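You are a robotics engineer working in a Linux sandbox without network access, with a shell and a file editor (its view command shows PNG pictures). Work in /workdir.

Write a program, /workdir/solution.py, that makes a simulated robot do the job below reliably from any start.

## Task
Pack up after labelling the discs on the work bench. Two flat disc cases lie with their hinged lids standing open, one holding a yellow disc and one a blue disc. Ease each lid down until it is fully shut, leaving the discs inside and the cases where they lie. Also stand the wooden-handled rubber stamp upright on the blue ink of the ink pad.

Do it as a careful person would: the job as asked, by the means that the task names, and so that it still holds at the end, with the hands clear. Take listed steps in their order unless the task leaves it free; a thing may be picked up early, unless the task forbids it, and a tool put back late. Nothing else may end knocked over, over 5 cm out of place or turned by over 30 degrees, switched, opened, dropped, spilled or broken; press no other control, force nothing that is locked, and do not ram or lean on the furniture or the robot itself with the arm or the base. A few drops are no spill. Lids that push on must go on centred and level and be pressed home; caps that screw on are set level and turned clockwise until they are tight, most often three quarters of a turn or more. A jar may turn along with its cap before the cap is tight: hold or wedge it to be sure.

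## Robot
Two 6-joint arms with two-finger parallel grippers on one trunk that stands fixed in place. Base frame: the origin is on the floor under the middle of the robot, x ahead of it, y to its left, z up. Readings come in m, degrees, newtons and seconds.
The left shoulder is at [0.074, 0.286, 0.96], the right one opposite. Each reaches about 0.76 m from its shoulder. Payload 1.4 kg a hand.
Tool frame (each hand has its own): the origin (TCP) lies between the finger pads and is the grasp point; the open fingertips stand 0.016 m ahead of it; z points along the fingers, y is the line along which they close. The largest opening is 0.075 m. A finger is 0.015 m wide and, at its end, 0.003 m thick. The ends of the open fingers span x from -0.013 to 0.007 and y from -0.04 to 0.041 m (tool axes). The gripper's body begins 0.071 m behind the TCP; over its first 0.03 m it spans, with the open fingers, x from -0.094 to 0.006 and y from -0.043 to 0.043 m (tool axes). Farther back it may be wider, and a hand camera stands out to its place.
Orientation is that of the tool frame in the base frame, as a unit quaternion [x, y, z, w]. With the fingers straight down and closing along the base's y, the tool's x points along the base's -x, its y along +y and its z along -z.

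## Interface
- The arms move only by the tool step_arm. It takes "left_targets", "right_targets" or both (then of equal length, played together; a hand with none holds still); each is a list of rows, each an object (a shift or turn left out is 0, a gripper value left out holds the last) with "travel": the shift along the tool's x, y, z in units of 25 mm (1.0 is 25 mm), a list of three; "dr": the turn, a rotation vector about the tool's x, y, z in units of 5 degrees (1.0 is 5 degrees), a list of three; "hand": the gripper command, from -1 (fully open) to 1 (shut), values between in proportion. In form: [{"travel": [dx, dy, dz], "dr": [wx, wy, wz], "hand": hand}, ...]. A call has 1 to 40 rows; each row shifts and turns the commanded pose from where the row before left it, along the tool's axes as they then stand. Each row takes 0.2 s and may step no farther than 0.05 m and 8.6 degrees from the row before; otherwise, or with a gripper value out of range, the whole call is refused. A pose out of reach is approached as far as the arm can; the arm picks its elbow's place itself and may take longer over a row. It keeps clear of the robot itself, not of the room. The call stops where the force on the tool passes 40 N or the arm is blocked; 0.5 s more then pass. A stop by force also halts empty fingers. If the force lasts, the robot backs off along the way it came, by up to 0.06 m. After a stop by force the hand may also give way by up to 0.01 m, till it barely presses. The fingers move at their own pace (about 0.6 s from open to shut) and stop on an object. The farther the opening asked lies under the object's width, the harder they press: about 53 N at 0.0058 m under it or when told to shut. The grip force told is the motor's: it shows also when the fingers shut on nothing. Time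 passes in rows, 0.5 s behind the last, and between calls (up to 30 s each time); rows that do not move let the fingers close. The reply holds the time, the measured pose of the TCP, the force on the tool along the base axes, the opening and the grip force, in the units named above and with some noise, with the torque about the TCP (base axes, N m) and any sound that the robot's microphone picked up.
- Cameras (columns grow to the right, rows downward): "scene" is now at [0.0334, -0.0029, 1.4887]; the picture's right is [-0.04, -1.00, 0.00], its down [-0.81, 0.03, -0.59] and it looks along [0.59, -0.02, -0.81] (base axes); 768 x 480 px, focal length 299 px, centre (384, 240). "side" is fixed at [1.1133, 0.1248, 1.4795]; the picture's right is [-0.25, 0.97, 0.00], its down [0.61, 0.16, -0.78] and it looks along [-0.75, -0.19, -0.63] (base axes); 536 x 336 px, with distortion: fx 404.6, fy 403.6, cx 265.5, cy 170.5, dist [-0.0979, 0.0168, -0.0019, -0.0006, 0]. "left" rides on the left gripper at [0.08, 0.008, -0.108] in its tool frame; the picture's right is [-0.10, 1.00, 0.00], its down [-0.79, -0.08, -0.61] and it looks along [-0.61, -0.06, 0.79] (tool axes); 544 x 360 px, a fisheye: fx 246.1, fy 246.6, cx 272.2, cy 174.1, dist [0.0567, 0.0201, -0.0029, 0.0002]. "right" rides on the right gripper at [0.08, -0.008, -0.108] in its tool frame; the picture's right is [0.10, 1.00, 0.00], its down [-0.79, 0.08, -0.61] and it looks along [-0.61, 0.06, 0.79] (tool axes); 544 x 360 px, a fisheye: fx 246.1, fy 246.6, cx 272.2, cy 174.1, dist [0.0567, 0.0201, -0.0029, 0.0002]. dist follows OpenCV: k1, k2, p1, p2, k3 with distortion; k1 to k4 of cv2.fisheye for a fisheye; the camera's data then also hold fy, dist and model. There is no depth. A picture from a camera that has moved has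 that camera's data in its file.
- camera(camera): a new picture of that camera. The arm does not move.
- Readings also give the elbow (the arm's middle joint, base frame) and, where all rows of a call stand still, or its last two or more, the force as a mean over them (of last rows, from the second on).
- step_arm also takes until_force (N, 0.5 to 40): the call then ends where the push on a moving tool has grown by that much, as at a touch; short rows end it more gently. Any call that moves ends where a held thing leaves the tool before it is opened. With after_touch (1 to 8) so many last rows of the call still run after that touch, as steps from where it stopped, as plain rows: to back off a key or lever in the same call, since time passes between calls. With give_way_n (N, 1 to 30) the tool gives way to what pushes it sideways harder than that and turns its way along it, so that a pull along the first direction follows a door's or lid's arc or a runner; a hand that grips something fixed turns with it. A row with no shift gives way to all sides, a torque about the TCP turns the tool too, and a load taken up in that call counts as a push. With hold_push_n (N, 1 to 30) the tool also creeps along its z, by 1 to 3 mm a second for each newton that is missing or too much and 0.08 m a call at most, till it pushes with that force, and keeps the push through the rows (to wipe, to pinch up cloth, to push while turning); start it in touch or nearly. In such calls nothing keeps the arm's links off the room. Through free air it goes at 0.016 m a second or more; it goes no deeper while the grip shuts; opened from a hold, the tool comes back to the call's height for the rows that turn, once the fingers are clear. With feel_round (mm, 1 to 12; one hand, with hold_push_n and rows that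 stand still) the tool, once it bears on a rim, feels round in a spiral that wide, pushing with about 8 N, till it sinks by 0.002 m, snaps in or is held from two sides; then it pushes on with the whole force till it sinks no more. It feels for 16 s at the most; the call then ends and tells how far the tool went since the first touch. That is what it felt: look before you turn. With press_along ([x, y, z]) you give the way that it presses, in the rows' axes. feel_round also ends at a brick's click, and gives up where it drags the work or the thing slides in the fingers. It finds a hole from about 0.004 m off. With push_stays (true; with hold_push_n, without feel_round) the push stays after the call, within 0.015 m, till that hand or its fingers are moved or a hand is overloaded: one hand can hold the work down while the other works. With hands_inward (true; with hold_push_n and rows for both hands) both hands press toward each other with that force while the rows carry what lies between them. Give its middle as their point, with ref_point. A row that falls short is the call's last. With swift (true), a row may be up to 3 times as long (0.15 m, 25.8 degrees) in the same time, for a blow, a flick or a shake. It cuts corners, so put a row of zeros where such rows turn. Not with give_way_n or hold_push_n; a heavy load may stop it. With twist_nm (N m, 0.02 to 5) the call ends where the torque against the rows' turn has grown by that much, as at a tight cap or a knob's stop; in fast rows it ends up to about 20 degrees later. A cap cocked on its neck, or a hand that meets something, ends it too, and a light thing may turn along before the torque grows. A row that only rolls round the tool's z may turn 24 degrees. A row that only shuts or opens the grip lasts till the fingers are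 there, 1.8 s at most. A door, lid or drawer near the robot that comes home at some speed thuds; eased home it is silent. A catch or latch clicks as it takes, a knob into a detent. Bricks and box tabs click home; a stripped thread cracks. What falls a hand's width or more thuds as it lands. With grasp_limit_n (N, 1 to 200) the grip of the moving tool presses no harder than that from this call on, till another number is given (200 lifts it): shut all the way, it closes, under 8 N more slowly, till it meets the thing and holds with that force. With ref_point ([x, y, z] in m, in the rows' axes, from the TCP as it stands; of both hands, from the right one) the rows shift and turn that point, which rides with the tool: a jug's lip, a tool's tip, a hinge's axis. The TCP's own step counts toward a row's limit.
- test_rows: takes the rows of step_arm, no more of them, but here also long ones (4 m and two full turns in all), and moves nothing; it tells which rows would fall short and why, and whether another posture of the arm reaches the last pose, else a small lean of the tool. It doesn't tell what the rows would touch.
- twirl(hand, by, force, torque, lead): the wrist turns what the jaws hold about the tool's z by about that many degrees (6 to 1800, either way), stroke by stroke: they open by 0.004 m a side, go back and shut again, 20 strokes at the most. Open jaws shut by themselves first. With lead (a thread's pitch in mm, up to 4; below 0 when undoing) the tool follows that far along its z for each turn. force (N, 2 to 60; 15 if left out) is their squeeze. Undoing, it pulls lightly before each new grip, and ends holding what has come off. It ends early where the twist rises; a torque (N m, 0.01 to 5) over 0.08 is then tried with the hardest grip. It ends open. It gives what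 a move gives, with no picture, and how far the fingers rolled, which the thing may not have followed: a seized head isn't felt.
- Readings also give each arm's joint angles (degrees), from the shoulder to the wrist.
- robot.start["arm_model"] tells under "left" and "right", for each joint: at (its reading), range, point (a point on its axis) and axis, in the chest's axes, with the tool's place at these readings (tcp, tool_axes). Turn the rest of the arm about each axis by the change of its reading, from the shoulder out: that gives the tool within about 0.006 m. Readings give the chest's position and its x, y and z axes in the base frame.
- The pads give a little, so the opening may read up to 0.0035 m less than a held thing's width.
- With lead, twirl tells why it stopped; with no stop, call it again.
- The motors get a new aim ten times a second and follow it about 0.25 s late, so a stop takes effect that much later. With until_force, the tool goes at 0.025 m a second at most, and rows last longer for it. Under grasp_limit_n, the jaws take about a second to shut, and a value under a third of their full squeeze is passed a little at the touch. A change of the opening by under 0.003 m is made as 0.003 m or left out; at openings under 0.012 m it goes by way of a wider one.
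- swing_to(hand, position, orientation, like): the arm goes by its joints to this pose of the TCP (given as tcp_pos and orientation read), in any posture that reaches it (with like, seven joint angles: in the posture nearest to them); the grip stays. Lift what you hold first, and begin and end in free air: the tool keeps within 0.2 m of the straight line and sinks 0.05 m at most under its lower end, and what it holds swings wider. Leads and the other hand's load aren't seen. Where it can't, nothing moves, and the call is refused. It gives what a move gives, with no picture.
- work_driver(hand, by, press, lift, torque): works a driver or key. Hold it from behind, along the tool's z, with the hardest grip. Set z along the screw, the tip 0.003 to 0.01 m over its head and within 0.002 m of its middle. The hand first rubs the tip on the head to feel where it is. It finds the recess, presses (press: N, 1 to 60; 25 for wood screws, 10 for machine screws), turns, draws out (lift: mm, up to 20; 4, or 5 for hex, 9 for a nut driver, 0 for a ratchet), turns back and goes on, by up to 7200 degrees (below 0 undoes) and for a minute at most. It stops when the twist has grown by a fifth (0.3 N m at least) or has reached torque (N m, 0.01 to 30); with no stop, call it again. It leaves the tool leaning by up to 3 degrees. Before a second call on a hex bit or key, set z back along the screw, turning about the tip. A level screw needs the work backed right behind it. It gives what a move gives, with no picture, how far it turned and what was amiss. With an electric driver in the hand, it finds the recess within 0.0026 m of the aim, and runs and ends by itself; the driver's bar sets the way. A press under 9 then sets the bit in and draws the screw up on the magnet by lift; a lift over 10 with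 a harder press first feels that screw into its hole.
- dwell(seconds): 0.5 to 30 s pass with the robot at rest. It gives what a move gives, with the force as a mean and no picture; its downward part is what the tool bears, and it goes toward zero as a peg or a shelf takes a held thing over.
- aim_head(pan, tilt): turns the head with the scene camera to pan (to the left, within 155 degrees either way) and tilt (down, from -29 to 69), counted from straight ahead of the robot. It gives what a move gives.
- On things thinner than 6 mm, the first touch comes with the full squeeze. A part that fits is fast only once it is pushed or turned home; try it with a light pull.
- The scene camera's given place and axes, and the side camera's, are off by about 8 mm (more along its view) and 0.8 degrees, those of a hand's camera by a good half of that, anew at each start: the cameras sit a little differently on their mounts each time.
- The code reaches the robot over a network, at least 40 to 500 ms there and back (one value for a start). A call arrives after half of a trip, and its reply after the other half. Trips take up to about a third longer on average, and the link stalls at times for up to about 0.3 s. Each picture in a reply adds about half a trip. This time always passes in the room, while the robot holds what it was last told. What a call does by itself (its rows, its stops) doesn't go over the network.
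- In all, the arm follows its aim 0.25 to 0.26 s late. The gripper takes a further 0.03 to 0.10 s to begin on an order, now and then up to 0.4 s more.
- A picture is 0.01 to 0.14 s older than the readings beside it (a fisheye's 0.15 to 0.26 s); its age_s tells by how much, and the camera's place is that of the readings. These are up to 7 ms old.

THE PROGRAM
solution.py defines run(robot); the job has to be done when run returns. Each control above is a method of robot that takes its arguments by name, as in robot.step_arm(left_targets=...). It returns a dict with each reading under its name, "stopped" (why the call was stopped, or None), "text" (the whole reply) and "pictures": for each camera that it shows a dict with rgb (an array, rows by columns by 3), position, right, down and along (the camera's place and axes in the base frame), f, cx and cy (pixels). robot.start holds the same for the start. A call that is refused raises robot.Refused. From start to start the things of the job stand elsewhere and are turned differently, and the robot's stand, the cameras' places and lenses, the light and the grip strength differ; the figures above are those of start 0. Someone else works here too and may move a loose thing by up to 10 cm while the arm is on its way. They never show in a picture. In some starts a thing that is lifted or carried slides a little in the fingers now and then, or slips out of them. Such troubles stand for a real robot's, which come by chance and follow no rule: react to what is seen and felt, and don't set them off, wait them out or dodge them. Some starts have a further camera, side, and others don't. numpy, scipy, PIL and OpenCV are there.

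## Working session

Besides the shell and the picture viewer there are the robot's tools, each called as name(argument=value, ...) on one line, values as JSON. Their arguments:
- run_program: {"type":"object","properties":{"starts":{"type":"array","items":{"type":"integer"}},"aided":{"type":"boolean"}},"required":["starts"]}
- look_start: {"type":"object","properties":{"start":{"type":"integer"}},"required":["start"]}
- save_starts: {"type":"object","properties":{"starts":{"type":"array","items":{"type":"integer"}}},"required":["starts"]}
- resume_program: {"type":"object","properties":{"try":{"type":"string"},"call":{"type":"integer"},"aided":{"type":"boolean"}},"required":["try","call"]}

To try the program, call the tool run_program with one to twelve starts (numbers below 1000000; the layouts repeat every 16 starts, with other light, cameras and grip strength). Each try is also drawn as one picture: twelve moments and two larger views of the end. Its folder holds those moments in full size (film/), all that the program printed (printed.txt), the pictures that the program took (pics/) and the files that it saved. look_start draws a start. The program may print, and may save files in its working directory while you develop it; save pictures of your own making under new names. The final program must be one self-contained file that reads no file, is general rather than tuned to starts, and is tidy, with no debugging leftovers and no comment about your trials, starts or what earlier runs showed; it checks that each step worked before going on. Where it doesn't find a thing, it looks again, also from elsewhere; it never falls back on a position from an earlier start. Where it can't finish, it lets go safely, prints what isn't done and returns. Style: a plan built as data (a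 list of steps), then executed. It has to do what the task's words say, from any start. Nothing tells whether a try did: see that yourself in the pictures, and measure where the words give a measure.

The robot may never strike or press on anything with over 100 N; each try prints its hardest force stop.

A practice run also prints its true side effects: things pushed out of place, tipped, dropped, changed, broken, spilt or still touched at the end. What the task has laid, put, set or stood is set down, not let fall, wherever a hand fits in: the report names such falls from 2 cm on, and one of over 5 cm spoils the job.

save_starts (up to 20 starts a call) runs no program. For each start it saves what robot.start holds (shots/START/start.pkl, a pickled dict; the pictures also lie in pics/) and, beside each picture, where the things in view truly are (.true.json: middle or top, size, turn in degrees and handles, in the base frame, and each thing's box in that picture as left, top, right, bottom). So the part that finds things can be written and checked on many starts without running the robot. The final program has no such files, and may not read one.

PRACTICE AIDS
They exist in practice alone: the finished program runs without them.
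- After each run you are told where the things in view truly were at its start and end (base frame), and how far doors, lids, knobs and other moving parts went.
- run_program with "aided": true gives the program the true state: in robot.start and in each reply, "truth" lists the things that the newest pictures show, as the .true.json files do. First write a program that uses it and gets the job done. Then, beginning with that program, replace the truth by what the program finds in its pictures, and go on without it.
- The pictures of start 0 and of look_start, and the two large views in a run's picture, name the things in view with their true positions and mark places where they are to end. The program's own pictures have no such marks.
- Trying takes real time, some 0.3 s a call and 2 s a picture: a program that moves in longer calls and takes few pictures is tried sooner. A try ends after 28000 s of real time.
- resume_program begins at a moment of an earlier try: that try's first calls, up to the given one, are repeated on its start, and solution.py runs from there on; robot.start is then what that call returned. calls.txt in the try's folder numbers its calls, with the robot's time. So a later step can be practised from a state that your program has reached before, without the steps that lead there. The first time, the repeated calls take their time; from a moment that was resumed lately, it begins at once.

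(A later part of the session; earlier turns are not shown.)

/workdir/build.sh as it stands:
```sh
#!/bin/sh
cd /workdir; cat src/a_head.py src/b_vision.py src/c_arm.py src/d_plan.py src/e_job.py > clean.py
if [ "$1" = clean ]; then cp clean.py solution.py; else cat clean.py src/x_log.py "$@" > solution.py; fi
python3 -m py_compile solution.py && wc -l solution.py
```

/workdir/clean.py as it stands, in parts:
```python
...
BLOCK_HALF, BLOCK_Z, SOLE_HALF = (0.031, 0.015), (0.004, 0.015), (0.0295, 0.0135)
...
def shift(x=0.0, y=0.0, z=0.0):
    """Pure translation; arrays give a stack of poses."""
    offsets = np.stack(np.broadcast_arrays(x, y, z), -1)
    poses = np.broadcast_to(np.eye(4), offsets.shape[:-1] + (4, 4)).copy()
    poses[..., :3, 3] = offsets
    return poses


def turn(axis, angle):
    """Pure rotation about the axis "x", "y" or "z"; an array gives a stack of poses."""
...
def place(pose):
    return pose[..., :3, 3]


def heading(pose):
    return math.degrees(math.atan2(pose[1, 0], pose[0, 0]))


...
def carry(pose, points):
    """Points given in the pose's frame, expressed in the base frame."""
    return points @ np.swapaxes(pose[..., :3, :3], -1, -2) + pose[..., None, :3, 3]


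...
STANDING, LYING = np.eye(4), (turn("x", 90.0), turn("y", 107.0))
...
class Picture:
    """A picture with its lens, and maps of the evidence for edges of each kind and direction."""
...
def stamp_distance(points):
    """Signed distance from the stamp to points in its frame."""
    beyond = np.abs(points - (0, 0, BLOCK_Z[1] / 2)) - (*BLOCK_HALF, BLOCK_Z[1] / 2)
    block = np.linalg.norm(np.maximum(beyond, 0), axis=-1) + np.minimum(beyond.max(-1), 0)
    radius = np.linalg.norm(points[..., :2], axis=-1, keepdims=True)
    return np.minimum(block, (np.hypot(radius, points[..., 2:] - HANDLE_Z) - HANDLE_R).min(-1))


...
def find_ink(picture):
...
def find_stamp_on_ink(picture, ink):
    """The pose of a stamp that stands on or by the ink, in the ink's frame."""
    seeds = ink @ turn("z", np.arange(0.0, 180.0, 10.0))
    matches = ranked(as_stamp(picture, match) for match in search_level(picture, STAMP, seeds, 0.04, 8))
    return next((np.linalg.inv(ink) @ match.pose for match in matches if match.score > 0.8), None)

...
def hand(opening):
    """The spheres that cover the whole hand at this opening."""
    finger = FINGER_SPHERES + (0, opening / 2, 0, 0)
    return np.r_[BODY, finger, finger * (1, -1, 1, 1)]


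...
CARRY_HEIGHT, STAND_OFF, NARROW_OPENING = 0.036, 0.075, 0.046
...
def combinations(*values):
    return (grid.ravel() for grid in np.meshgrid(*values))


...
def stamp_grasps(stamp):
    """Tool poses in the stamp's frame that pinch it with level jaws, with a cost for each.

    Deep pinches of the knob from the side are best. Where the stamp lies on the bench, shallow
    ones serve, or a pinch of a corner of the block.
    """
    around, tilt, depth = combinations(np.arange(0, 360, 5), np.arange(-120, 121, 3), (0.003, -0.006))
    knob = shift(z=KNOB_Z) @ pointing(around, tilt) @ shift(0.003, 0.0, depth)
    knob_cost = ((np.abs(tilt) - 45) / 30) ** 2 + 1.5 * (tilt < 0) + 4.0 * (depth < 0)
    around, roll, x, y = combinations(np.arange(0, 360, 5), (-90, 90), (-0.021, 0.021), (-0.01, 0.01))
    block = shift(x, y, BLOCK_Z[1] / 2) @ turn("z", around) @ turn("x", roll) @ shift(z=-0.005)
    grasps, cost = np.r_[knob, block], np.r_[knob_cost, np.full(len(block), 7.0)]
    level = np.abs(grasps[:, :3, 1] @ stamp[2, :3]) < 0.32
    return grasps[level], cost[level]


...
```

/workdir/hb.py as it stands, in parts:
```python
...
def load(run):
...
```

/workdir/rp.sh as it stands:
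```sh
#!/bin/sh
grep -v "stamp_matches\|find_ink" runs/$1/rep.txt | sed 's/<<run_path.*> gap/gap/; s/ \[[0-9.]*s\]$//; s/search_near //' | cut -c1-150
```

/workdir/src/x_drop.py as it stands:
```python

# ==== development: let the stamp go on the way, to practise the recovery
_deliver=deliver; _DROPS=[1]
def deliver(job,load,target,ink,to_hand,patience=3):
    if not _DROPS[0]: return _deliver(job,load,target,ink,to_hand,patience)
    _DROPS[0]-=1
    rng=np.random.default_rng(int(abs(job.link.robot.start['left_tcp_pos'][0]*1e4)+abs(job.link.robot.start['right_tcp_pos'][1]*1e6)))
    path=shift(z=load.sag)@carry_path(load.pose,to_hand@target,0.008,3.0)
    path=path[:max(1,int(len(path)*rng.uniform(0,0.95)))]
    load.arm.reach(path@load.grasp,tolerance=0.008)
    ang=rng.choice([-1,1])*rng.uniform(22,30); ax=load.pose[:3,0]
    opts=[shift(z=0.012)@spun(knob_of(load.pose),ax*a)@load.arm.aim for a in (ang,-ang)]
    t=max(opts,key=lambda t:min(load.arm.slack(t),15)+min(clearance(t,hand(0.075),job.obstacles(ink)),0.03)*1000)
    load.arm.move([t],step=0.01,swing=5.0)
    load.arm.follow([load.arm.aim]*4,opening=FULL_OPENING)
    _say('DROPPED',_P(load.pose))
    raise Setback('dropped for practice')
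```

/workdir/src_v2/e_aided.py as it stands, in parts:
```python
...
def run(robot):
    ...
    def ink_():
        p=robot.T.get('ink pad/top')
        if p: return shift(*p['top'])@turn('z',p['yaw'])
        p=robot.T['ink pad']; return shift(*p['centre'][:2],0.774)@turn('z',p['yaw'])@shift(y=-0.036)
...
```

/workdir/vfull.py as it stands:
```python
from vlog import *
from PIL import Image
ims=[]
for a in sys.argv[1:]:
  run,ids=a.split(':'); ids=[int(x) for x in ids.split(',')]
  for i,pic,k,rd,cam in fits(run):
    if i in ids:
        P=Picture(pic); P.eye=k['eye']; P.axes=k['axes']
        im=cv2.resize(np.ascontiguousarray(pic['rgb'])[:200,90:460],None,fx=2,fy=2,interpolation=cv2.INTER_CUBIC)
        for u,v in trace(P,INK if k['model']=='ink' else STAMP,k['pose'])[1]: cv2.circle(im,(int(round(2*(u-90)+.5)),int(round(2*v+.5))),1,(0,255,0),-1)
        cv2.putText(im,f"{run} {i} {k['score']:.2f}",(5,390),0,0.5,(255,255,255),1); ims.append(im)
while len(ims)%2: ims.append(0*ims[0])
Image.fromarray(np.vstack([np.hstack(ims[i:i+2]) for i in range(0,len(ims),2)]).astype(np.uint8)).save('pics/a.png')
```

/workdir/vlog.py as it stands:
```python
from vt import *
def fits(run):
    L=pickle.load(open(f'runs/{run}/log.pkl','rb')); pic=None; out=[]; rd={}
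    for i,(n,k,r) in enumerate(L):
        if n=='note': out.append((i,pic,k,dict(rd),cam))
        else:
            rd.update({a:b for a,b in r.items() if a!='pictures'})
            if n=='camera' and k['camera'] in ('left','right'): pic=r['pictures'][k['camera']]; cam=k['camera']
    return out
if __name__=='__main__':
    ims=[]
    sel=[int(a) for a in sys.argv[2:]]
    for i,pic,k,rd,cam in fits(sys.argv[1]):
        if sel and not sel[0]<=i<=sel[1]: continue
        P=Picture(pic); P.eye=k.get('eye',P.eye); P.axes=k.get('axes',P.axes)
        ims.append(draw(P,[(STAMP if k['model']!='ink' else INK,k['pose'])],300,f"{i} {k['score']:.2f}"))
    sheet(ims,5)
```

run_program(starts=[203,212,214,215,218,221], aided=true)

```text
start 203: the program ran to its end; ended at 683 s after 225 calls; force stops 0; side effects: stamp tipped; picture: runs/025_start203/film.png
truly, at the start (base frame, m): mix disc case lid middle [0.5, -0.247, 0.833], turned to 100.0 degrees (shut 0.0, open 170.0); backup disc case lid middle [0.5, 0.103, 0.833], turned to 100.0 degrees (shut 0.0, open 170.0); rubber stamp middle [0.284, -0.008, 0.799], turned -99.0 degrees; ink pad top [0.66, -0.081, 0.774], turned -48.0 degrees; backup disc case middle [0.5, 0.172, 0.764], turned -180.0 degrees; backup disc middle [0.5, 0.18, 0.765], turned -180.0 degrees; mix disc middle [0.5, -0.17, 0.765], turned -180.0 degrees; mix disc case middle [0.5, -0.178, 0.764], turned -180.0 degrees
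truly, at the end (base frame, m): mix disc case lid middle [0.5, -0.172, 0.77], turned to -0.0 degrees (shut 0.0, open 170.0); backup disc case lid middle [0.5, 0.178, 0.77], turned to -0.0 degrees (shut 0.0, open 170.0); rubber stamp middle [0.709, 0.024, 0.776], turned 134.0 degrees; ink pad top [0.676, -0.101, 0.774], turned -62.0 degrees; track sheet middle [0.58, 0.44, 0.76], turned -86.0 degrees; mix disc case middle [0.5, -0.178, 0.764], turned -180.0 degrees
truly, parts that move: mix disc case lid turns from 0 (shut) to 170 (open) degrees: 100 at the start, -0 to 100 on the way, -0 at the end; backup disc case lid turns from 0 (shut) to 170 (open) degrees: 100 at the start, -0 to 100 on the way, -0 at the end; desk fan vanes turns from 0 (shut) to 180 (open) degrees: -0 at the start, -0 to -0 on the way, -0 at the end; desk fan speed dial turns from 0 (shut) to 120 (open) degrees: 0 at the start, 0 to 0 on the way, 0 at the end; kitchen scale tare button slides from 0 (shut) to 2 (open) mm: -0 at the start, -0 to -0 on the way, -0 at the end; spray bottle trigger turns from 0 (shut) to 20 (open) degrees: -0 at the start, -0 to -0 on the way, -0 at the end
Setback: dropped for practice
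Setback: the stamp is not where it was
Setback: the fingers do not settle round the stamp
Setback: the hand has met something on its way to the stamp
Setback: the hand has met something on its way to the stamp
Setback: the hand has met something on its way to the stamp
Setback: the hand has met something on its way to the stamp
Setback: the hand has met something on its way to the stamp
Setback: the hand has met something on its way to the stamp
Setback: no hand can take the stamp to the ink
Setback: no hand can take the stamp to the ink
Setback: no hand can take the stamp to the ink
Not done: stand the stamp on the ink

start 212: the program ran to its end; ended at 205 s after 115 calls; force stops 0; side effects: none; picture: runs/025_start212/film.png
truly, at the start (base frame, m): mix disc case lid middle [0.5, -0.297, 0.833], turned to 100.0 degrees (shut 0.0, open 170.0); backup disc case lid middle [0.5, 0.053, 0.833], turned to 100.0 degrees (shut 0.0, open 170.0); rubber stamp middle [0.345, 0.082, 0.799], turned 171.0 degrees; ink pad top [0.69, -0.042, 0.774], turned 82.0 degrees; backup disc middle [0.5, 0.13, 0.765], turned -180.0 degrees; backup disc case middle [0.5, 0.122, 0.764], turned -180.0 degrees; mix disc middle [0.5, -0.22, 0.765], turned -180.0 degrees; mix disc case middle [0.5, -0.228, 0.764], turned -180.0 degrees; ink pad middle [0.654, -0.037, 0.768], turned 82.0 degrees; track sheet middle [0.58, 0.39, 0.76], turned -86.0 degrees
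truly, at the end (base frame, m): mix disc case lid middle [0.5, -0.221, 0.77], turned to -0.0 degrees (shut 0.0, open 170.0); backup disc case lid middle [0.5, 0.129, 0.77], turned to -0.0 degrees (shut 0.0, open 170.0); rubber stamp middle [0.697, -0.039, 0.813], turned 79.0 degrees; ink pad top [0.691, -0.041, 0.774], turned 82.0 degrees; mix disc case middle [0.5, -0.228, 0.764], turned -180.0 degrees; mix disc middle [0.5, -0.219, 0.765], turned -180.0 degrees; track sheet middle [0.58, 0.39, 0.76], turned -86.0 degrees
truly, parts that move: mix disc case lid turns from 0 (shut) to 170 (open) degrees: 100 at the start, -0 to 100 on the way, -0 at the end; backup disc case lid turns from 0 (shut) to 170 (open) degrees: 100 at the start, -0 to 100 on the way, -0 at the end; desk fan vanes turns from 0 (shut) to 180 (open) degrees: -0 at the start, -0 to -0 on the way, -0 at the end; desk fan speed dial turns from 0 (shut) to 120 (open) degrees: 0 at the start, 0 to 0 on the way, 0 at the end; kitchen scale tare button slides from 0 (shut) to 2 (open) mm: -0 at the start, -0 to -0 on the way, -0 at the end; spray bottle trigger turns from 0 (shut) to 20 (open) degrees: -0 at the start, -0 to -0 on the way, -0 at the end
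Setback: dropped for practice
Both cases are shut and the stamp stands on the ink.

start 214: the program ran to its end; ended at 520 s after 226 calls; force stops 0; side effects: none; picture: runs/025_start214/film.png
truly, at the start (base frame, m): mix disc case lid middle [0.55, -0.297, 0.833], turned to 100.0 degrees (shut 0.0, open 170.0); backup disc case lid middle [0.55, 0.053, 0.833], turned to 100.0 degrees (shut 0.0, open 170.0); rubber stamp middle [0.394, -0.119, 0.799], turned 149.0 degrees; ink pad top [0.729, -0.066, 0.774], turned 19.0 degrees; backup disc case middle [0.55, 0.122, 0.764], turned -180.0 degrees; backup disc middle [0.55, 0.13, 0.765], turned -180.0 degrees
truly, at the end (base frame, m): mix disc case lid middle [0.55, -0.221, 0.77], turned to -0.0 degrees (shut 0.0, open 170.0); backup disc case lid middle [0.549, 0.128, 0.77], turned to -0.0 degrees (shut 0.0, open 170.0); rubber stamp middle [0.728, -0.064, 0.813], turned 20.0 degrees; ink pad top [0.729, -0.066, 0.774], turned 19.0 degrees
truly, parts that move: mix disc case lid turns from 0 (shut) to 170 (open) degrees: 100 at the start, -0 to 100 on the way, -0 at the end; backup disc case lid turns from 0 (shut) to 170 (open) degrees: 100 at the start, -0 to 100 on the way, -0 at the end; desk fan speed dial turns from 0 (shut) to 120 (open) degrees: 0 at the start, 0 to 0 on the way, 0 at the end; desk fan vanes turns from 0 (shut) to 180 (open) degrees: -0 at the start, -0 to -0 on the way, -0 at the end; kitchen scale tare button slides from 0 (shut) to 2 (open) mm: -0 at the start, -0 to -0 on the way, -0 at the end; spray bottle trigger turns from 0 (shut) to 20 (open) degrees: -0 at the start, -0 to -0 on the way, -0 at the end
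Setback: dropped for practice
Setback: the hand has met something on its way to the stamp
Setback: the hand has met something on its way to the stamp
Both cases are shut and the stamp stands on the ink.

start 215: the program ran to its end; ended at 116 s after 60 calls; force stops 0; side effects: rubber stamp was let fall 3 cm into its place; picture: runs/025_start215/film.png
truly, at the start (base frame, m): mix disc case lid middle [0.5, -0.247, 0.833], turned to 100.0 degrees (shut 0.0, open 170.0); backup disc case lid middle [0.5, 0.103, 0.833], turned to 100.0 degrees (shut 0.0, open 170.0); rubber stamp middle [0.465, -0.004, 0.799], turned -107.0 degrees; ink pad top [0.652, 0.031, 0.774], turned -93.0 degrees; backup disc case middle [0.5, 0.172, 0.764], turned -180.0 degrees; backup disc middle [0.5, 0.18, 0.765], turned -180.0 degrees; mix disc middle [0.5, -0.17, 0.765], turned -180.0 degrees; mix disc case middle [0.5, -0.178, 0.764], turned -180.0 degrees; ink pad middle [0.688, 0.029, 0.768], turned -93.0 degrees
truly, at the end (base frame, m): mix disc case lid middle [0.5, -0.172, 0.77], turned to -0.0 degrees (shut 0.0, open 170.0); backup disc case lid middle [0.5, 0.179, 0.77], turned to -0.0 degrees (shut 0.0, open 170.0); rubber stamp middle [0.633, 0.034, 0.813], turned -95.0 degrees; ink pad top [0.652, 0.031, 0.774], turned -93.0 degrees; track sheet middle [0.58, 0.44, 0.76], turned -86.0 degrees
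truly, parts that move: mix disc case lid turns from 0 (shut) to 170 (open) degrees: 100 at the start, -0 to 100 on the way, -0 at the end; backup disc case lid turns from 0 (shut) to 170 (open) degrees: 100 at the start, -0 to 100 on the way, -0 at the end; desk fan vanes turns from 0 (shut) to 180 (open) degrees: -0 at the start, -0 to -0 on the way, -0 at the end; desk fan speed dial turns from 0 (shut) to 120 (open) degrees: 0 at the start, 0 to 0 on the way, 0 at the end; kitchen scale tare button slides from 0 (shut) to 2 (open) mm: -0 at the start, -0 to -0 on the way, -0 at the end; spray bottle trigger turns from 0 (shut) to 20 (open) degrees: -0 at the start, -0 to -0 on the way, -0 at the end
Setback: dropped for practice
Both cases are shut and the stamp stands on the ink.

start 218: the program ran to its end; ended at 357 s after 130 calls; force stops 0; side effects: none; picture: runs/025_start218/film.png
truly, at the start (base frame, m): mix disc case lid middle [0.5, -0.297, 0.833], turned to 100.0 degrees (shut 0.0, open 170.0); backup disc case lid middle [0.5, 0.053, 0.833], turned to 100.0 degrees (shut 0.0, open 170.0); rubber stamp middle [0.342, 0.072, 0.799], turned 8.0 degrees; ink pad top [0.542, -0.025, 0.774], turned -141.0 degrees; backup disc middle [0.5, 0.13, 0.765], turned -180.0 degrees; backup disc case middle [0.5, 0.122, 0.764], turned -180.0 degrees; ink pad middle [0.565, -0.053, 0.768], turned -141.0 degrees; mix disc case middle [0.5, -0.228, 0.764], turned -180.0 degrees; mix disc middle [0.5, -0.22, 0.765], turned -180.0 degrees
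truly, at the end (base frame, m): mix disc case lid middle [0.5, -0.222, 0.77], turned to -0.0 degrees (shut 0.0, open 170.0); backup disc case lid middle [0.5, 0.128, 0.77], turned to -0.0 degrees (shut 0.0, open 170.0); rubber stamp middle [0.543, -0.021, 0.813], turned -130.0 degrees; ink pad top [0.542, -0.025, 0.774], turned -141.0 degrees; mix disc case middle [0.5, -0.228, 0.764], turned 180.0 degrees; mix disc middle [0.5, -0.22, 0.765], turned 180.0 degrees; track sheet middle [0.58, 0.39, 0.76], turned -86.0 degrees
truly, parts that move: mix disc case lid turns from 0 (shut) to 170 (open) degrees: 100 at the start, -0 to 100 on the way, -0 at the end; backup disc case lid turns from 0 (shut) to 170 (open) degrees: 100 at the start, -0 to 100 on the way, -0 at the end; desk fan speed dial turns from 0 (shut) to 120 (open) degrees: 0 at the start, 0 to 0 on the way, 0 at the end; desk fan vanes turns from 0 (shut) to 180 (open) degrees: -0 at the start, -0 to -0 on the way, -0 at the end; kitchen scale tare button slides from 0 (shut) to 2 (open) mm: -0 at the start, -0 to -0 on the way, -0 at the end
Setback: dropped for practice
Both cases are shut and the stamp stands on the ink.

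start 221: the program ran to its end; ended at 281 s after 131 calls; force stops 0; side effects: none; picture: runs/025_start221/film.png
truly, at the start (base frame, m): mix disc case lid middle [0.55, -0.297, 0.833], turned to 100.0 degrees (shut 0.0, open 170.0); backup disc case lid middle [0.55, 0.053, 0.833], turned to 100.0 degrees (shut 0.0, open 170.0); rubber stamp middle [0.363, -0.058, 0.799], turned -168.0 degrees; ink pad top [0.637, -0.025, 0.774], turned 106.0 degrees; backup disc middle [0.55, 0.13, 0.765], turned -180.0 degrees; backup disc case middle [0.55, 0.122, 0.764], turned -180.0 degrees; ink pad middle [0.602, -0.035, 0.768], turned 106.0 degrees
truly, at the end (base frame, m): mix disc case lid middle [0.55, -0.221, 0.77], turned to -0.0 degrees (shut 0.0, open 170.0); backup disc case lid middle [0.55, 0.128, 0.77], turned to -0.0 degrees (shut 0.0, open 170.0); rubber stamp middle [0.648, -0.023, 0.813], turned 105.0 degrees; ink pad top [0.64, -0.024, 0.774], turned 107.0 degrees
truly, parts that move: mix disc case lid turns from 0 (shut) to 170 (open) degrees: 100 at the start, -0 to 100 on the way, -0 at the end; backup disc case lid turns from 0 (shut) to 170 (open) degrees: 100 at the start, -0 to 100 on the way, -0 at the end; desk fan vanes turns from 0 (shut) to 180 (open) degrees: -0 at the start, -0 to -0 on the way, -0 at the end; desk fan speed dial turns from 0 (shut) to 120 (open) degrees: 0 at the start, 0 to 0 on the way, 0 at the end; kitchen scale tare button slides from 0 (shut) to 2 (open) mm: -0 at the start, -0 to -0 on the way, -0 at the end; spray bottle trigger turns from 0 (shut) to 20 (open) degrees: -0 at the start, -0 to -0 on the way, -0 at the end
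Setback: dropped for practice
Both cases are shut and the stamp stands on the ink.
```

```bash
cd /workdir && tail -8 runs/025_start215/rep.txt | cut -c1-160; echo; ./rp.sh 025_start203 | sed -n '/DROPPED/,$p'; grep -h find_stamp_on_ink runs/021_*/rep.txt | cut -c1-90
```

```text
   93 #52 take_stamp (463 -7 766 h73 l0) droop [3.7 4.1 0. ] gap 0.0299 kit [-1.2  1.  -3.1] [1.6s]
   96 #56 search_near 0.63 (463 -7 805 h73 l2) plain d [ 0.4 -2.1 -0.7] TRUE [0.465, -0.005, 0.86] tilt 2 [0.3s]
   96 #56 look  gap 0.0299 kit [-1.7 -0.4 -1.3] pose (463 -7 805 h73 l2) [0.3s]
  106 #60 DROPPED (630 27 812 h83 l22)
  113 #63 find_ink (656 62 774 h89 l0)  [0.7s]
  113 #63 find_stamp_on_ink (1 13 -0 h-4 l0)  [0.4s]
  113 #66 find_ink (656 62 774 h89 l0)  [0.7s]
  113 #66 find_stamp_on_ink (1 12 0 h-3 l0)  [0.3s]

  113 #53 DROPPED (587 -22 829 h-19 l30)
  121 #56 find_stamp_on_ink None 
  121 #57 find_stamp (595 -35 775 h163 l90) 
  121 #57 plan_stamp_move right cost 28.0 BLOCK tilt -180 -> (490 -17 775 h-120 l90) 
  148 #61 0.53 (583 -30 787 h161 l92) plain d [-10.9   5.3  10.8] TRUE [0.606, 0.021, 0.776] tilt 89
  148 #61 plan_stamp_move right cost 28.1 BLOCK tilt -180 -> (490 -17 775 h-120 l90) 
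  160 #65 0.52 (585 -27 786 h162 l90) plain d [1.2 2.  0. ] TRUE [0.606, 0.021, 0.776] tilt 89
  164 #70 0.25 (583 -36 792 h167 l97) plain d [-4.4 -8.   2.8] TRUE [0.634, 0.074, 0.776] tilt 89
  164 #70 take_stamp SETBACK the stamp is not where it was
  172 #73 find_stamp_on_ink None 
  172 #74 find_stamp (623 19 775 h160 l90) 
  172 #74 plan_stamp_move left cost 30.8 BLOCK tilt -180 -> (560 -35 775 h180 l90) 
  203 #78 0.51 (621 11 773 h160 l90) plain d [-2.4 -8.2 -2.2] TRUE [0.634, 0.074, 0.776] tilt 89
  203 #78 plan_stamp_move left cost 30.8 BLOCK tilt -180 -> (560 -35 775 h180 l90) 
  216 #84 0.54 (623 9 771 h160 l89) plain d [ 3.1 -1.8  0. ] TRUE [0.634, 0.074, 0.776] tilt 89
  219 #88 0.54 (619 15 776 h158 l91) plain d [-1.8  5.3  6.1] TRUE [0.634, 0.074, 0.776] tilt 89
  221 #91 0.51 (627 15 774 h158 l89) plain d [ 8.1 -0.2 -0.5] TRUE [0.634, 0.074, 0.776] tilt 89
  223 #94 0.47 (631 11 775 h157 l88) plain d [ 5.2 -4.2  2.9] TRUE [0.645, 0.069, 0.776] tilt 89
  224 #97 0.48 (634 9 776 h156 l89) plain d [ 4.6 -2.4  1.7] TRUE [0.649, 0.067, 0.776] tilt 89
  226 #100 0.50 (647 5 773 h161 l88) plain d [ 9.7 -2.8 -0.3] TRUE [0.653, 0.065, 0.776] tilt 89
  226 #100 take_stamp SETBACK the fingers do not settle round the stamp
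  235 #103 find_stamp_on_ink None 
  235 #104 find_stamp (638 11 775 h157 l90) 
  235 #104 plan_stamp_move left cost 39.6 BLOCK tilt -180 -> (560 -35 775 h180 l90) 
  261 #108 0.50 (638 1 773 h158 l90) plain d [-1.3 -9.6 -2.1] TRUE [0.653, 0.065, 0.776] tilt 89
  261 #108 plan_stamp_move left cost 39.7 BLOCK tilt -180 -> (560 -35 775 h180 l90) 
  272 #113 0.48 (633 3 777 h155 l92) plain d [-2.4  1.2  4.2] TRUE [0.653, 0.065, 0.776] tilt 89
  278 #119 0.51 (630 8 780 h153 l92) plain d [-1.8  3.5  2.3] TRUE [0.653, 0.065, 0.776] tilt 89
  281 #123 0.48 (634 7 777 h154 l90) plain d [ 3.6 -0.6 -2.3] TRUE [0.653, 0.065, 0.776] tilt 89
  286 #129 0.48 (640 5 777 h155 l90) plain d [ 4.7 -2.   0.8] TRUE [0.656, 0.064, 0.776] tilt 89
  290 #134 0.48 (646 4 774 h159 l88) plain d [ 4.7 -0.6 -1.5] TRUE [0.657, 0.064, 0.776] tilt 89
  291 #135 take_stamp SETBACK the hand has met something on its way to the stamp
  300 #138 find_stamp_on_ink None 
  300 #139 find_stamp (651 9 775 h155 l90) 
  300 #139 plan_stamp_move left cost 42.0 BLOCK tilt -180 -> (560 -35 775 h180 l90) 
  327 #143 0.49 (649 -1 773 h156 l90) plain d [-2.  -9.6 -1.8] TRUE [0.667, 0.062, 0.776] tilt 89
  327 #143 plan_stamp_move left cost 41.7 BLOCK tilt -180 -> (560 -35 775 h180 l90) 
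  338 #147 0.48 (645 2 779 h153 l92) plain d [-2.1  2.5  6.2] TRUE [0.667, 0.062, 0.776] tilt 89
  343 #153 0.54 (652 4 774 h152 l89) plain d [ 8.2  0.6 -2.3] TRUE [0.667, 0.062, 0.776] tilt 89
  347 #155 take_stamp SETBACK the hand has met something on its way to the stamp
  355 #158 find_stamp_on_ink None 
  355 #159 find_stamp (658 6 775 h153 l90) 
  355 #159 plan_stamp_move left cost 43.3 BLOCK tilt -180 -> (560 -35 775 h180 l90) 
  382 #163 0.51 (659 -5 772 h153 l89) plain d [  1.  -11.3  -2. ] TRUE [0.675, 0.059, 0.776] tilt 89
  382 #163 plan_stamp_move left cost 43.3 BLOCK tilt -180 -> (560 -35 775 h180 l90) 
  393 #168 0.49 (653 -2 777 h151 l91) plain d [-3.1  2.3  6.3] TRUE [0.675, 0.059, 0.776] tilt 89
  397 #173 0.52 (648 5 780 h147 l92) plain d [-3.1  4.6  4. ] TRUE [0.675, 0.059, 0.776] tilt 89
  402 #179 0.53 (654 4 779 h147 l90) plain d [ 6.5 -1.9 -0.2] TRUE [0.675, 0.059, 0.776] tilt 89
  406 #182 take_stamp SETBACK the hand has met something on its way to the stamp
  415 #185 find_stamp_on_ink None 
  415 #186 find_stamp (660 5 775 h152 l90) 
  415 #186 plan_stamp_move left cost 52.5 BLOCK tilt -180 -> (560 -35 775 h180 l90) 
  443 #190 0.50 (662 -5 773 h153 l88) plain d [ 1.3 -9.5 -0.9] TRUE [0.68, 0.057, 0.776] tilt 89
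  443 #190 plan_stamp_move left cost 51.8 BLOCK tilt -180 -> (560 -35 775 h180 l90) 
  454 #195 0.47 (658 -3 776 h150 l90) plain d [-1.8  0.4  5.1] TRUE [0.68, 0.057, 0.776] tilt 89
  456 #198 0.51 (662 1 775 h148 l88) plain d [5.1 3.  1.3] TRUE [0.68, 0.057, 0.776] tilt 89
  459 #200 take_stamp SETBACK the hand has met something on its way to the stamp
  468 #203 find_stamp_on_ink None 
  468 #204 find_stamp (669 3 775 h147 l90) 
  468 #204 plan_stamp_move left cost 55.6 BLOCK tilt -180 -> (560 -35 775 h180 l90) 
  494 #208 0.48 (667 -8 775 h148 l88) plain d [ -2.5 -10.6   1.2] TRUE [0.691, 0.053, 0.776] tilt 89
  494 #208 plan_stamp_move left cost 55.5 BLOCK tilt -180 -> (560 -35 775 h180 l90) 
  507 #214 0.50 (657 -1 782 h143 l91) plain d [-6.1  4.6  7.4] TRUE [0.691, 0.053, 0.776] tilt 89
  512 #220 0.55 (666 -2 777 h143 l89) plain d [ 8.6 -0.6 -3.6] TRUE [0.691, 0.053, 0.776] tilt 89
  516 #222 take_stamp SETBACK the hand has met something on its way to the stamp
  524 #225 find_stamp_on_ink None 
  524 #226 find_stamp (672 1 775 h147 l90) 
  524 #226 plan_stamp_move left cost 82.0 BLOCK tilt -180 -> (560 -35 775 h180 l90) 
  550 #230 0.54 (672 -8 775 h142 l89) plain d [  2.1 -11.2   0.5] TRUE [0.696, 0.05, 0.776] tilt 89
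  550 #230 plan_stamp_move left cost 81.9 BLOCK tilt -180 -> (560 -35 775 h180 l90) 
  560 #234 0.52 (672 -5 776 h142 l89) plain d [0.9 3.1 3.7] TRUE [0.696, 0.05, 0.776] tilt 89
  564 #238 0.54 (667 -4 778 h140 l89) plain d [-3.2 -0.6  4.3] TRUE [0.696, 0.05, 0.776] tilt 89
  566 #241 0.58 (672 -6 778 h142 l88) plain d [ 4.6 -1.2  1.1] TRUE [0.699, 0.049, 0.776] tilt 89
  571 #247 0.49 (674 -9 777 h137 l86) plain d [ 4.4 -4.6  2.4] TRUE [0.708, 0.043, 0.776] tilt 89
  575 #252 0.57 (683 -7 777 h137 l88) plain d [9.2 2.8 0. ] TRUE [0.711, 0.042, 0.776] tilt 89
  576 #253 take_stamp SETBACK the hand has met something on its way to the stamp
  585 #256 find_stamp_on_ink None 
  585 #257 find_stamp (692 -2 775 h133 l90) 
  585 #257 plan_stamp_move SETBACK no hand can take the stamp to the ink
  585 #258 find_stamp_on_ink None 
  585 #259 find_stamp (691 -1 775 h134 l90) 
  585 #259 plan_stamp_move SETBACK no hand can take the stamp to the ink
  585 #260 find_stamp_on_ink None 
  585 #261 find_stamp (691 -1 775 h134 l90) 
  585 #261 plan_stamp_move SETBACK no hand can take the stamp to the ink
  585 #262 find_stamp_on_ink None 
  585 #265 find_stamp_on_ink None 
  138 #80 find_stamp_on_ink (0 5 -0 h-3 l0)  [0.4s]
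  138 #83 find_stamp_on_ink (1 5 -0 h-3 l0)  [0.4s]
  122 #73 find_stamp_on_ink (-1 -7 0 h-2 l0)  [0.4s]
  122 #76 find_stamp_on_ink (-1 -7 -0 h-3 l0)  [0.4s]
  134 #81 find_stamp_on_ink (-2 3 -0 h176 l0)  [0.3s]
  134 #84 find_stamp_on_ink (-2 3 -0 h178 l0)  [0.3s]
  141 #102 find_stamp_on_ink (-3 0 -0 h179 l0)  [0.3s]
  141 #105 find_stamp_on_ink (-4 0 0 h177 l0)  [0.4s]
  127 #74 find_stamp_on_ink (-1 -11 -0 h-179 l0)  [0.3s]
  127 #77 find_stamp_on_ink (-1 -11 0 h2 l0)  [0.4s]
  140 #80 find_stamp_on_ink (-1 -6 -0 h180 l0)  [0.4s]
  140 #83 find_stamp_on_ink (0 -5 -0 h0 l0)  [0.3s]
  125 #77 find_stamp_on_ink (-1 -9 0 h176 l0)  [0.3s]
  125 #80 find_stamp_on_ink (-0 -9 0 h176 l0)  [0.4s]
  166 #101 find_stamp_on_ink (-2 -0 0 h3 l0)  [0.4s]
  166 #104 find_stamp_on_ink (-3 0 -0 h-176 l0)  [0.4s]
```

View /workdir/runs/025_start203/film.png

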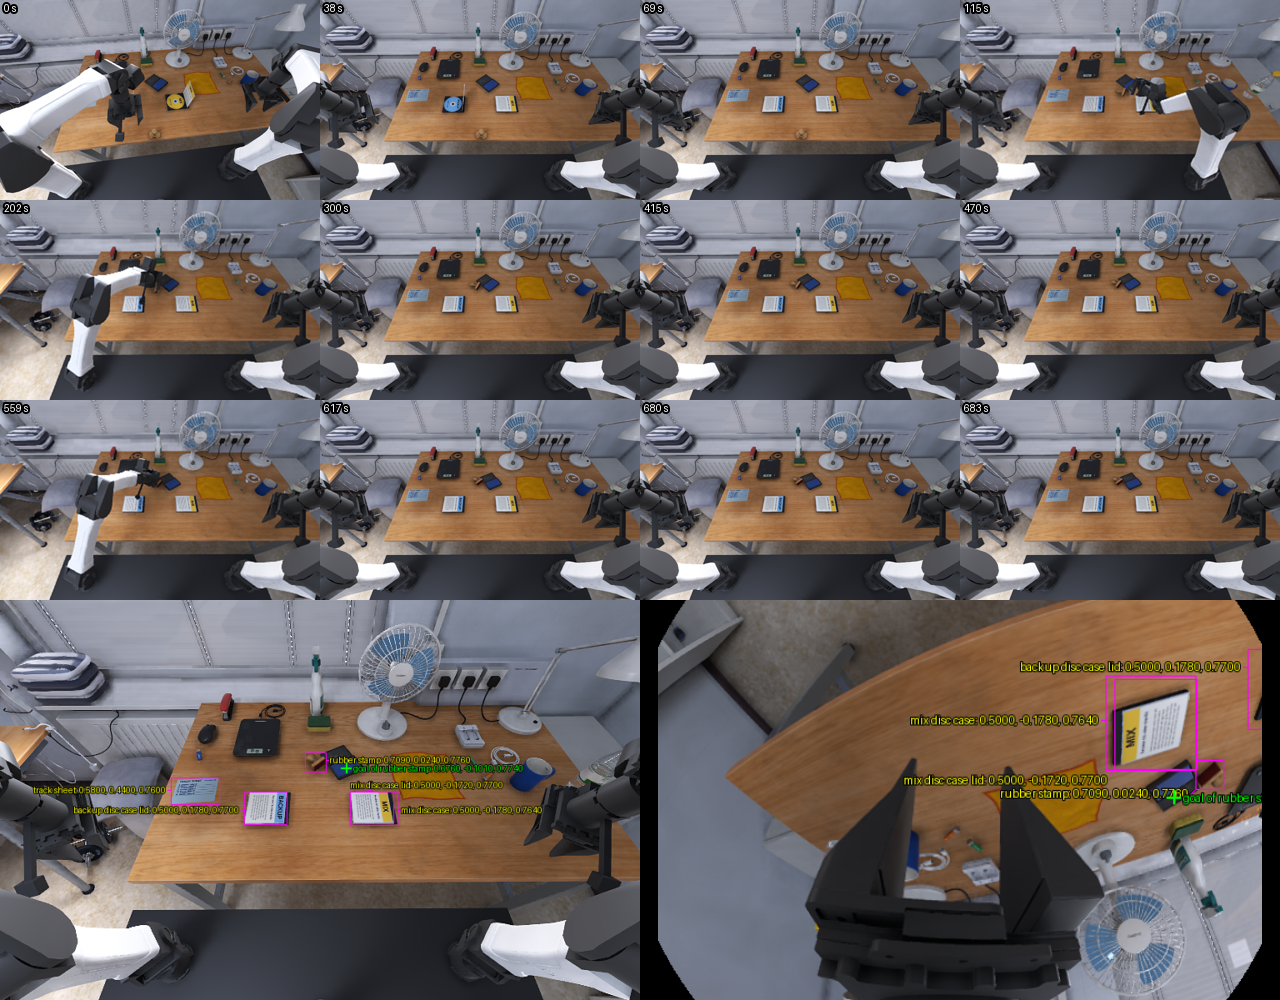

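```bash
cd /workdir && python3 vfull.py 025_start203:84,88,91,94,97,100
```

```text
(no output)
```

View /workdir/pics/a.png

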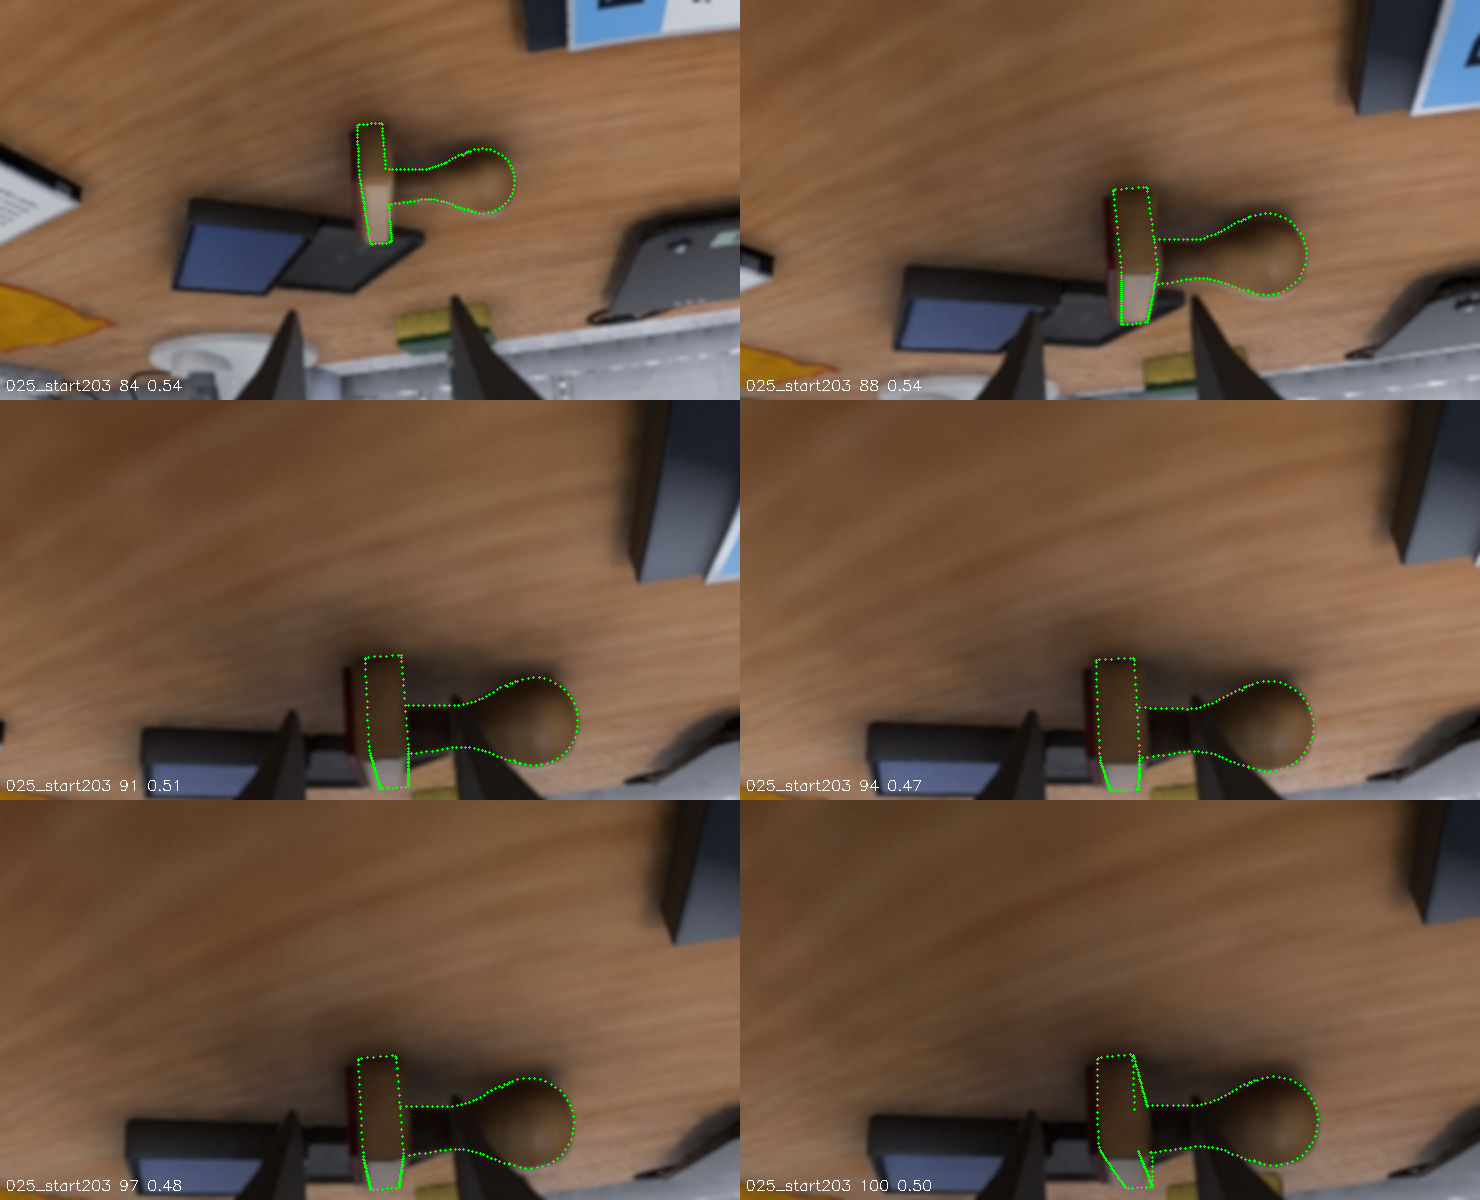

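```bash
cd /workdir && python3 - <<'EOF'
p='src/d_plan.py'; s=open(p).read()
old=s[s.index("    around, roll, x, y = combinations("):s.index("    level = np.abs(grasps")]
new='''    around, roll, x, y, depth = combinations(np.arange(0, 360, 5), (-90, 90), (-0.021, 0.021), (-0.01, 0.01),
                                             (-0.005, -0.011))
    block = shift(x, y, BLOCK_Z[1] / 2) @ turn("z", around) @ turn("x", roll) @ shift(z=depth)
    spheres = hand(NARROW_OPENING)
    room = (stamp_distance(carry(block, spheres[:, :3])) - spheres[:, 3]).min(-1)
    grasps, cost = np.r_[knob, block[room > 0.008]], np.r_[knob_cost, 6.0 - 200 * depth[room > 0.008]]
'''
s=s.replace(old,new).replace("ones serve, or a pinch of a corner of the block.","ones serve, or a pinch of a corner of the block that stays clear of the handle.")
open(p,'w').write(s)
EOF
./build.sh src/x_drop.py
cat > k1.py <<'EOF'
import pickle,numpy as np,glob
from clean import *
g,c=stamp_grasps(LYING[0]); b=g[:,2,3]<0.016; print(b.sum(),np.unique(c[b]))
for gg,cc in zip(g[b],c[b]):
    if gg[1,2]<0 and gg[0,2]<0.01 and gg[2,1]>0: print(np.round(place(gg)*1000),'elev',round(math.degrees(math.atan2(-gg[1,2],-gg[0,2]))),cc,end=' | ')
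print()
for f in sorted(glob.glob('runs/02[345]_*/log.pkl')):
    L=pickle.load(open(f,'rb'))
    r=[r for n,k,r in L if n=='camera' and k['camera']=='scene'][-1]
    T={t['name']+('/top' if 'top' in t else ''):t for t in r['truth']}
    st,ink=T.get('rubber stamp'),T.get('ink pad/top')
    if not st or not ink or st['tilt']>10 or st['centre'][2]<0.81: continue
    P=Picture(r['pictures']['scene']); I=find_ink(P); S=find_stamp_on_ink(P,I)
    d=np.r_[np.subtract(st['centre'][:2],ink['top'][:2]),0]; 
    if S is None: print(f,'None'); continue
    m=I[:3,:3]@place(S)
    print(f[5:17],'true',np.round(d[:2]*1000),'meas',np.round(m[:2]*1000),'err',np.round((m-d)[:2]*1000),'in ink frame true',np.round(I[:3,:3].T@d*1000)[:2],'err',np.round(I[:3,:3].T@(m-d)*1000)[:2],'h',round(heading(I)),'x',ink['top'][0])
EOF
python3 k1.py
```

```text
1392 solution.py
312 [7.  8.2]
[-21.  21.   7.] elev 90 8.2 | [32. -9.  7.] elev 5 8.2 | [32. 11.  7.] elev 5 8.2 | [32. -8.  7.] elev 10 8.2 | [32. 12.  7.] elev 10 8.2 | [32. -7.  7.] elev 15 8.2 | [32. 13.  7.] elev 15 8.2 | [31. -6.  7.] elev 20 8.2 | [31. 14.  7.] elev 20 8.2 | [31. 15.  7.] elev 25 8.2 | [31. 16.  7.] elev 30 8.2 | [30. 16.  7.] elev 35 8.2 | [29. 17.  7.] elev 40 8.2 | [-13.  18.   7.] elev 45 8.2 | [29. 18.  7.] elev 45 8.2 | [-18.  14.   8.] elev 50 7.0 | [-14.  18.   7.] elev 50 8.2 | [28. 18.  7.] elev 50 8.2 | [-18.  14.   8.] elev 55 7.0 | [-15.  19.   7.] elev 55 8.2 | [27. 19.  7.] elev 55 8.2 | [-18.  14.   8.] elev 60 7.0 | [-15.  20.   7.] elev 60 8.2 | [27. 20.  7.] elev 60 8.2 | [-19.  15.   8.] elev 65 7.0 | [-16.  20.   7.] elev 65 8.2 | [26. 20.  7.] elev 65 8.2 | [-19.  15.   8.] elev 70 7.0 | [-17.  20.   7.] elev 70 8.2 | [25. 20.  7.] elev 70 8.2 | [-20.  15.   8.] elev 75 7.0 | [-18.  21.   7.] elev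 75 8.2 | [-20.  15.   8.] elev 80 7.0 | [-19.  21.   7.] elev 80 8.2 | [-20.  21.   7.] elev 85 8.2 | 
023_start200 true [7. 5.] meas [10.  6.] err [3. 1.] in ink frame true [ 4. -8.] err [ 0. -3.] h 99 x 0.522
023_start201 true [-3. -1.] meas [ 2. -2.] err [ 5. -1.] in ink frame true [ 2. -3.] err [-1.  5.] h -107 x 0.683
023_start202 true [3. 1.] meas [5. 1.] err [ 2. -0.] in ink frame true [ 3. -1.] err [ 1. -2.] h 39 x 0.546
023_start204 true [ 5. -2.] meas [ 8. -3.] err [ 3. -1.] in ink frame true [-3.  4.] err [-2.  2.] h -149 x 0.685
023_start205 true [11.  2.] meas [14.  1.] err [ 3. -1.] in ink frame true [ 1. 11.] err [2. 3.] h -75 x 0.651
023_start206 true [6. 2.] meas [9. 3.] err [3. 1.] in ink frame true [ 2. -6.] err [ 1. -3.] h 92 x 0.573
023_start207 true [2. 3.] meas [6. 2.] err [ 4. -1.] in ink frame true [4. 0.] err [ 2. -4.] h 51 x 0.629
023_start208 true [ 2. -3.] meas [ 4. -3.] err [ 2. -0.] in ink frame true [-2.  3.] err [-2. -0.] h 176 x 0.645
023_start209 true [ 9. 22.] meas [10. 24.] err [1. 2.] in ink frame true [ -4. -23.] err [-1. -3.] h 168 x 0.615
023_start210 true [ 3. -2.] meas [ 5. -2.] err [ 2. -0.] in ink frame true [-4.  0.] err [-2. -1.] h 154 x 0.718
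023_start211 true [ 3. -1.] meas [ 8. -1.] err [5. 0.] in ink frame true [-1. -3.] err [-0. -5.] h 92 x 0.575
024_start203 true [ 1. -1.] meas [ 7. -1.] err [6. 0.] in ink frame true [-1. -0.] err [-4. -5.] h 131 x 0.671
024_start205 true [8. 4.] meas [11.  3.] err [ 3. -1.] in ink frame true [-2.  9.] err [2. 3.] h -76 x 0.632
024_start208 true [-3.  5.] meas [-1.  4.] err [ 2. -1.] in ink frame true [ 3. -5.] err [-2.  1.] h 175 x 0.645
024_start209 true [5. 1.] meas [6. 1.] err [ 1. -0.] in ink frame true [-5. -1.] err [-1.  0.] h 175 x 0.614
024_start217 true [-1.  4.] meas [4. 3.] err [ 5. -1.] in ink frame true [-4. -2.] err [-0.  5.] h -104 x 0.685
024_start220 true [2. 3.] meas [4. 3.] err [ 2. -0.] in ink frame true [-3. -2.] err [-2.  1.] h -149 x 0.687
025_start212 true [6. 2.] meas [10.  2.] err [ 4. -0.] in ink frame true [-3.  6.] err [-0.  4.] h -98 x 0.691
025_start214 true [-1.  2.] meas [1. 2.] err [ 2. -0.] in ink frame true [ 0. -2.] err [-2.  1.] h -160 x 0.729
025_start215 true [-19.   3.] meas [-12.   1.] err [ 7. -2.] in ink frame true [ 3. 19.] err [-2. -7.] h 89 x 0.652
025_start218 true [1. 4.] meas [3. 3.] err [ 2. -1.] in ink frame true [3. 2.] err [ 1. -2.] h 41 x 0.542
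025_start221 true [8. 1.] meas [11.  1.] err [3. 0.] in ink frame true [1. 8.] err [1. 3.] h -73 x 0.64
```

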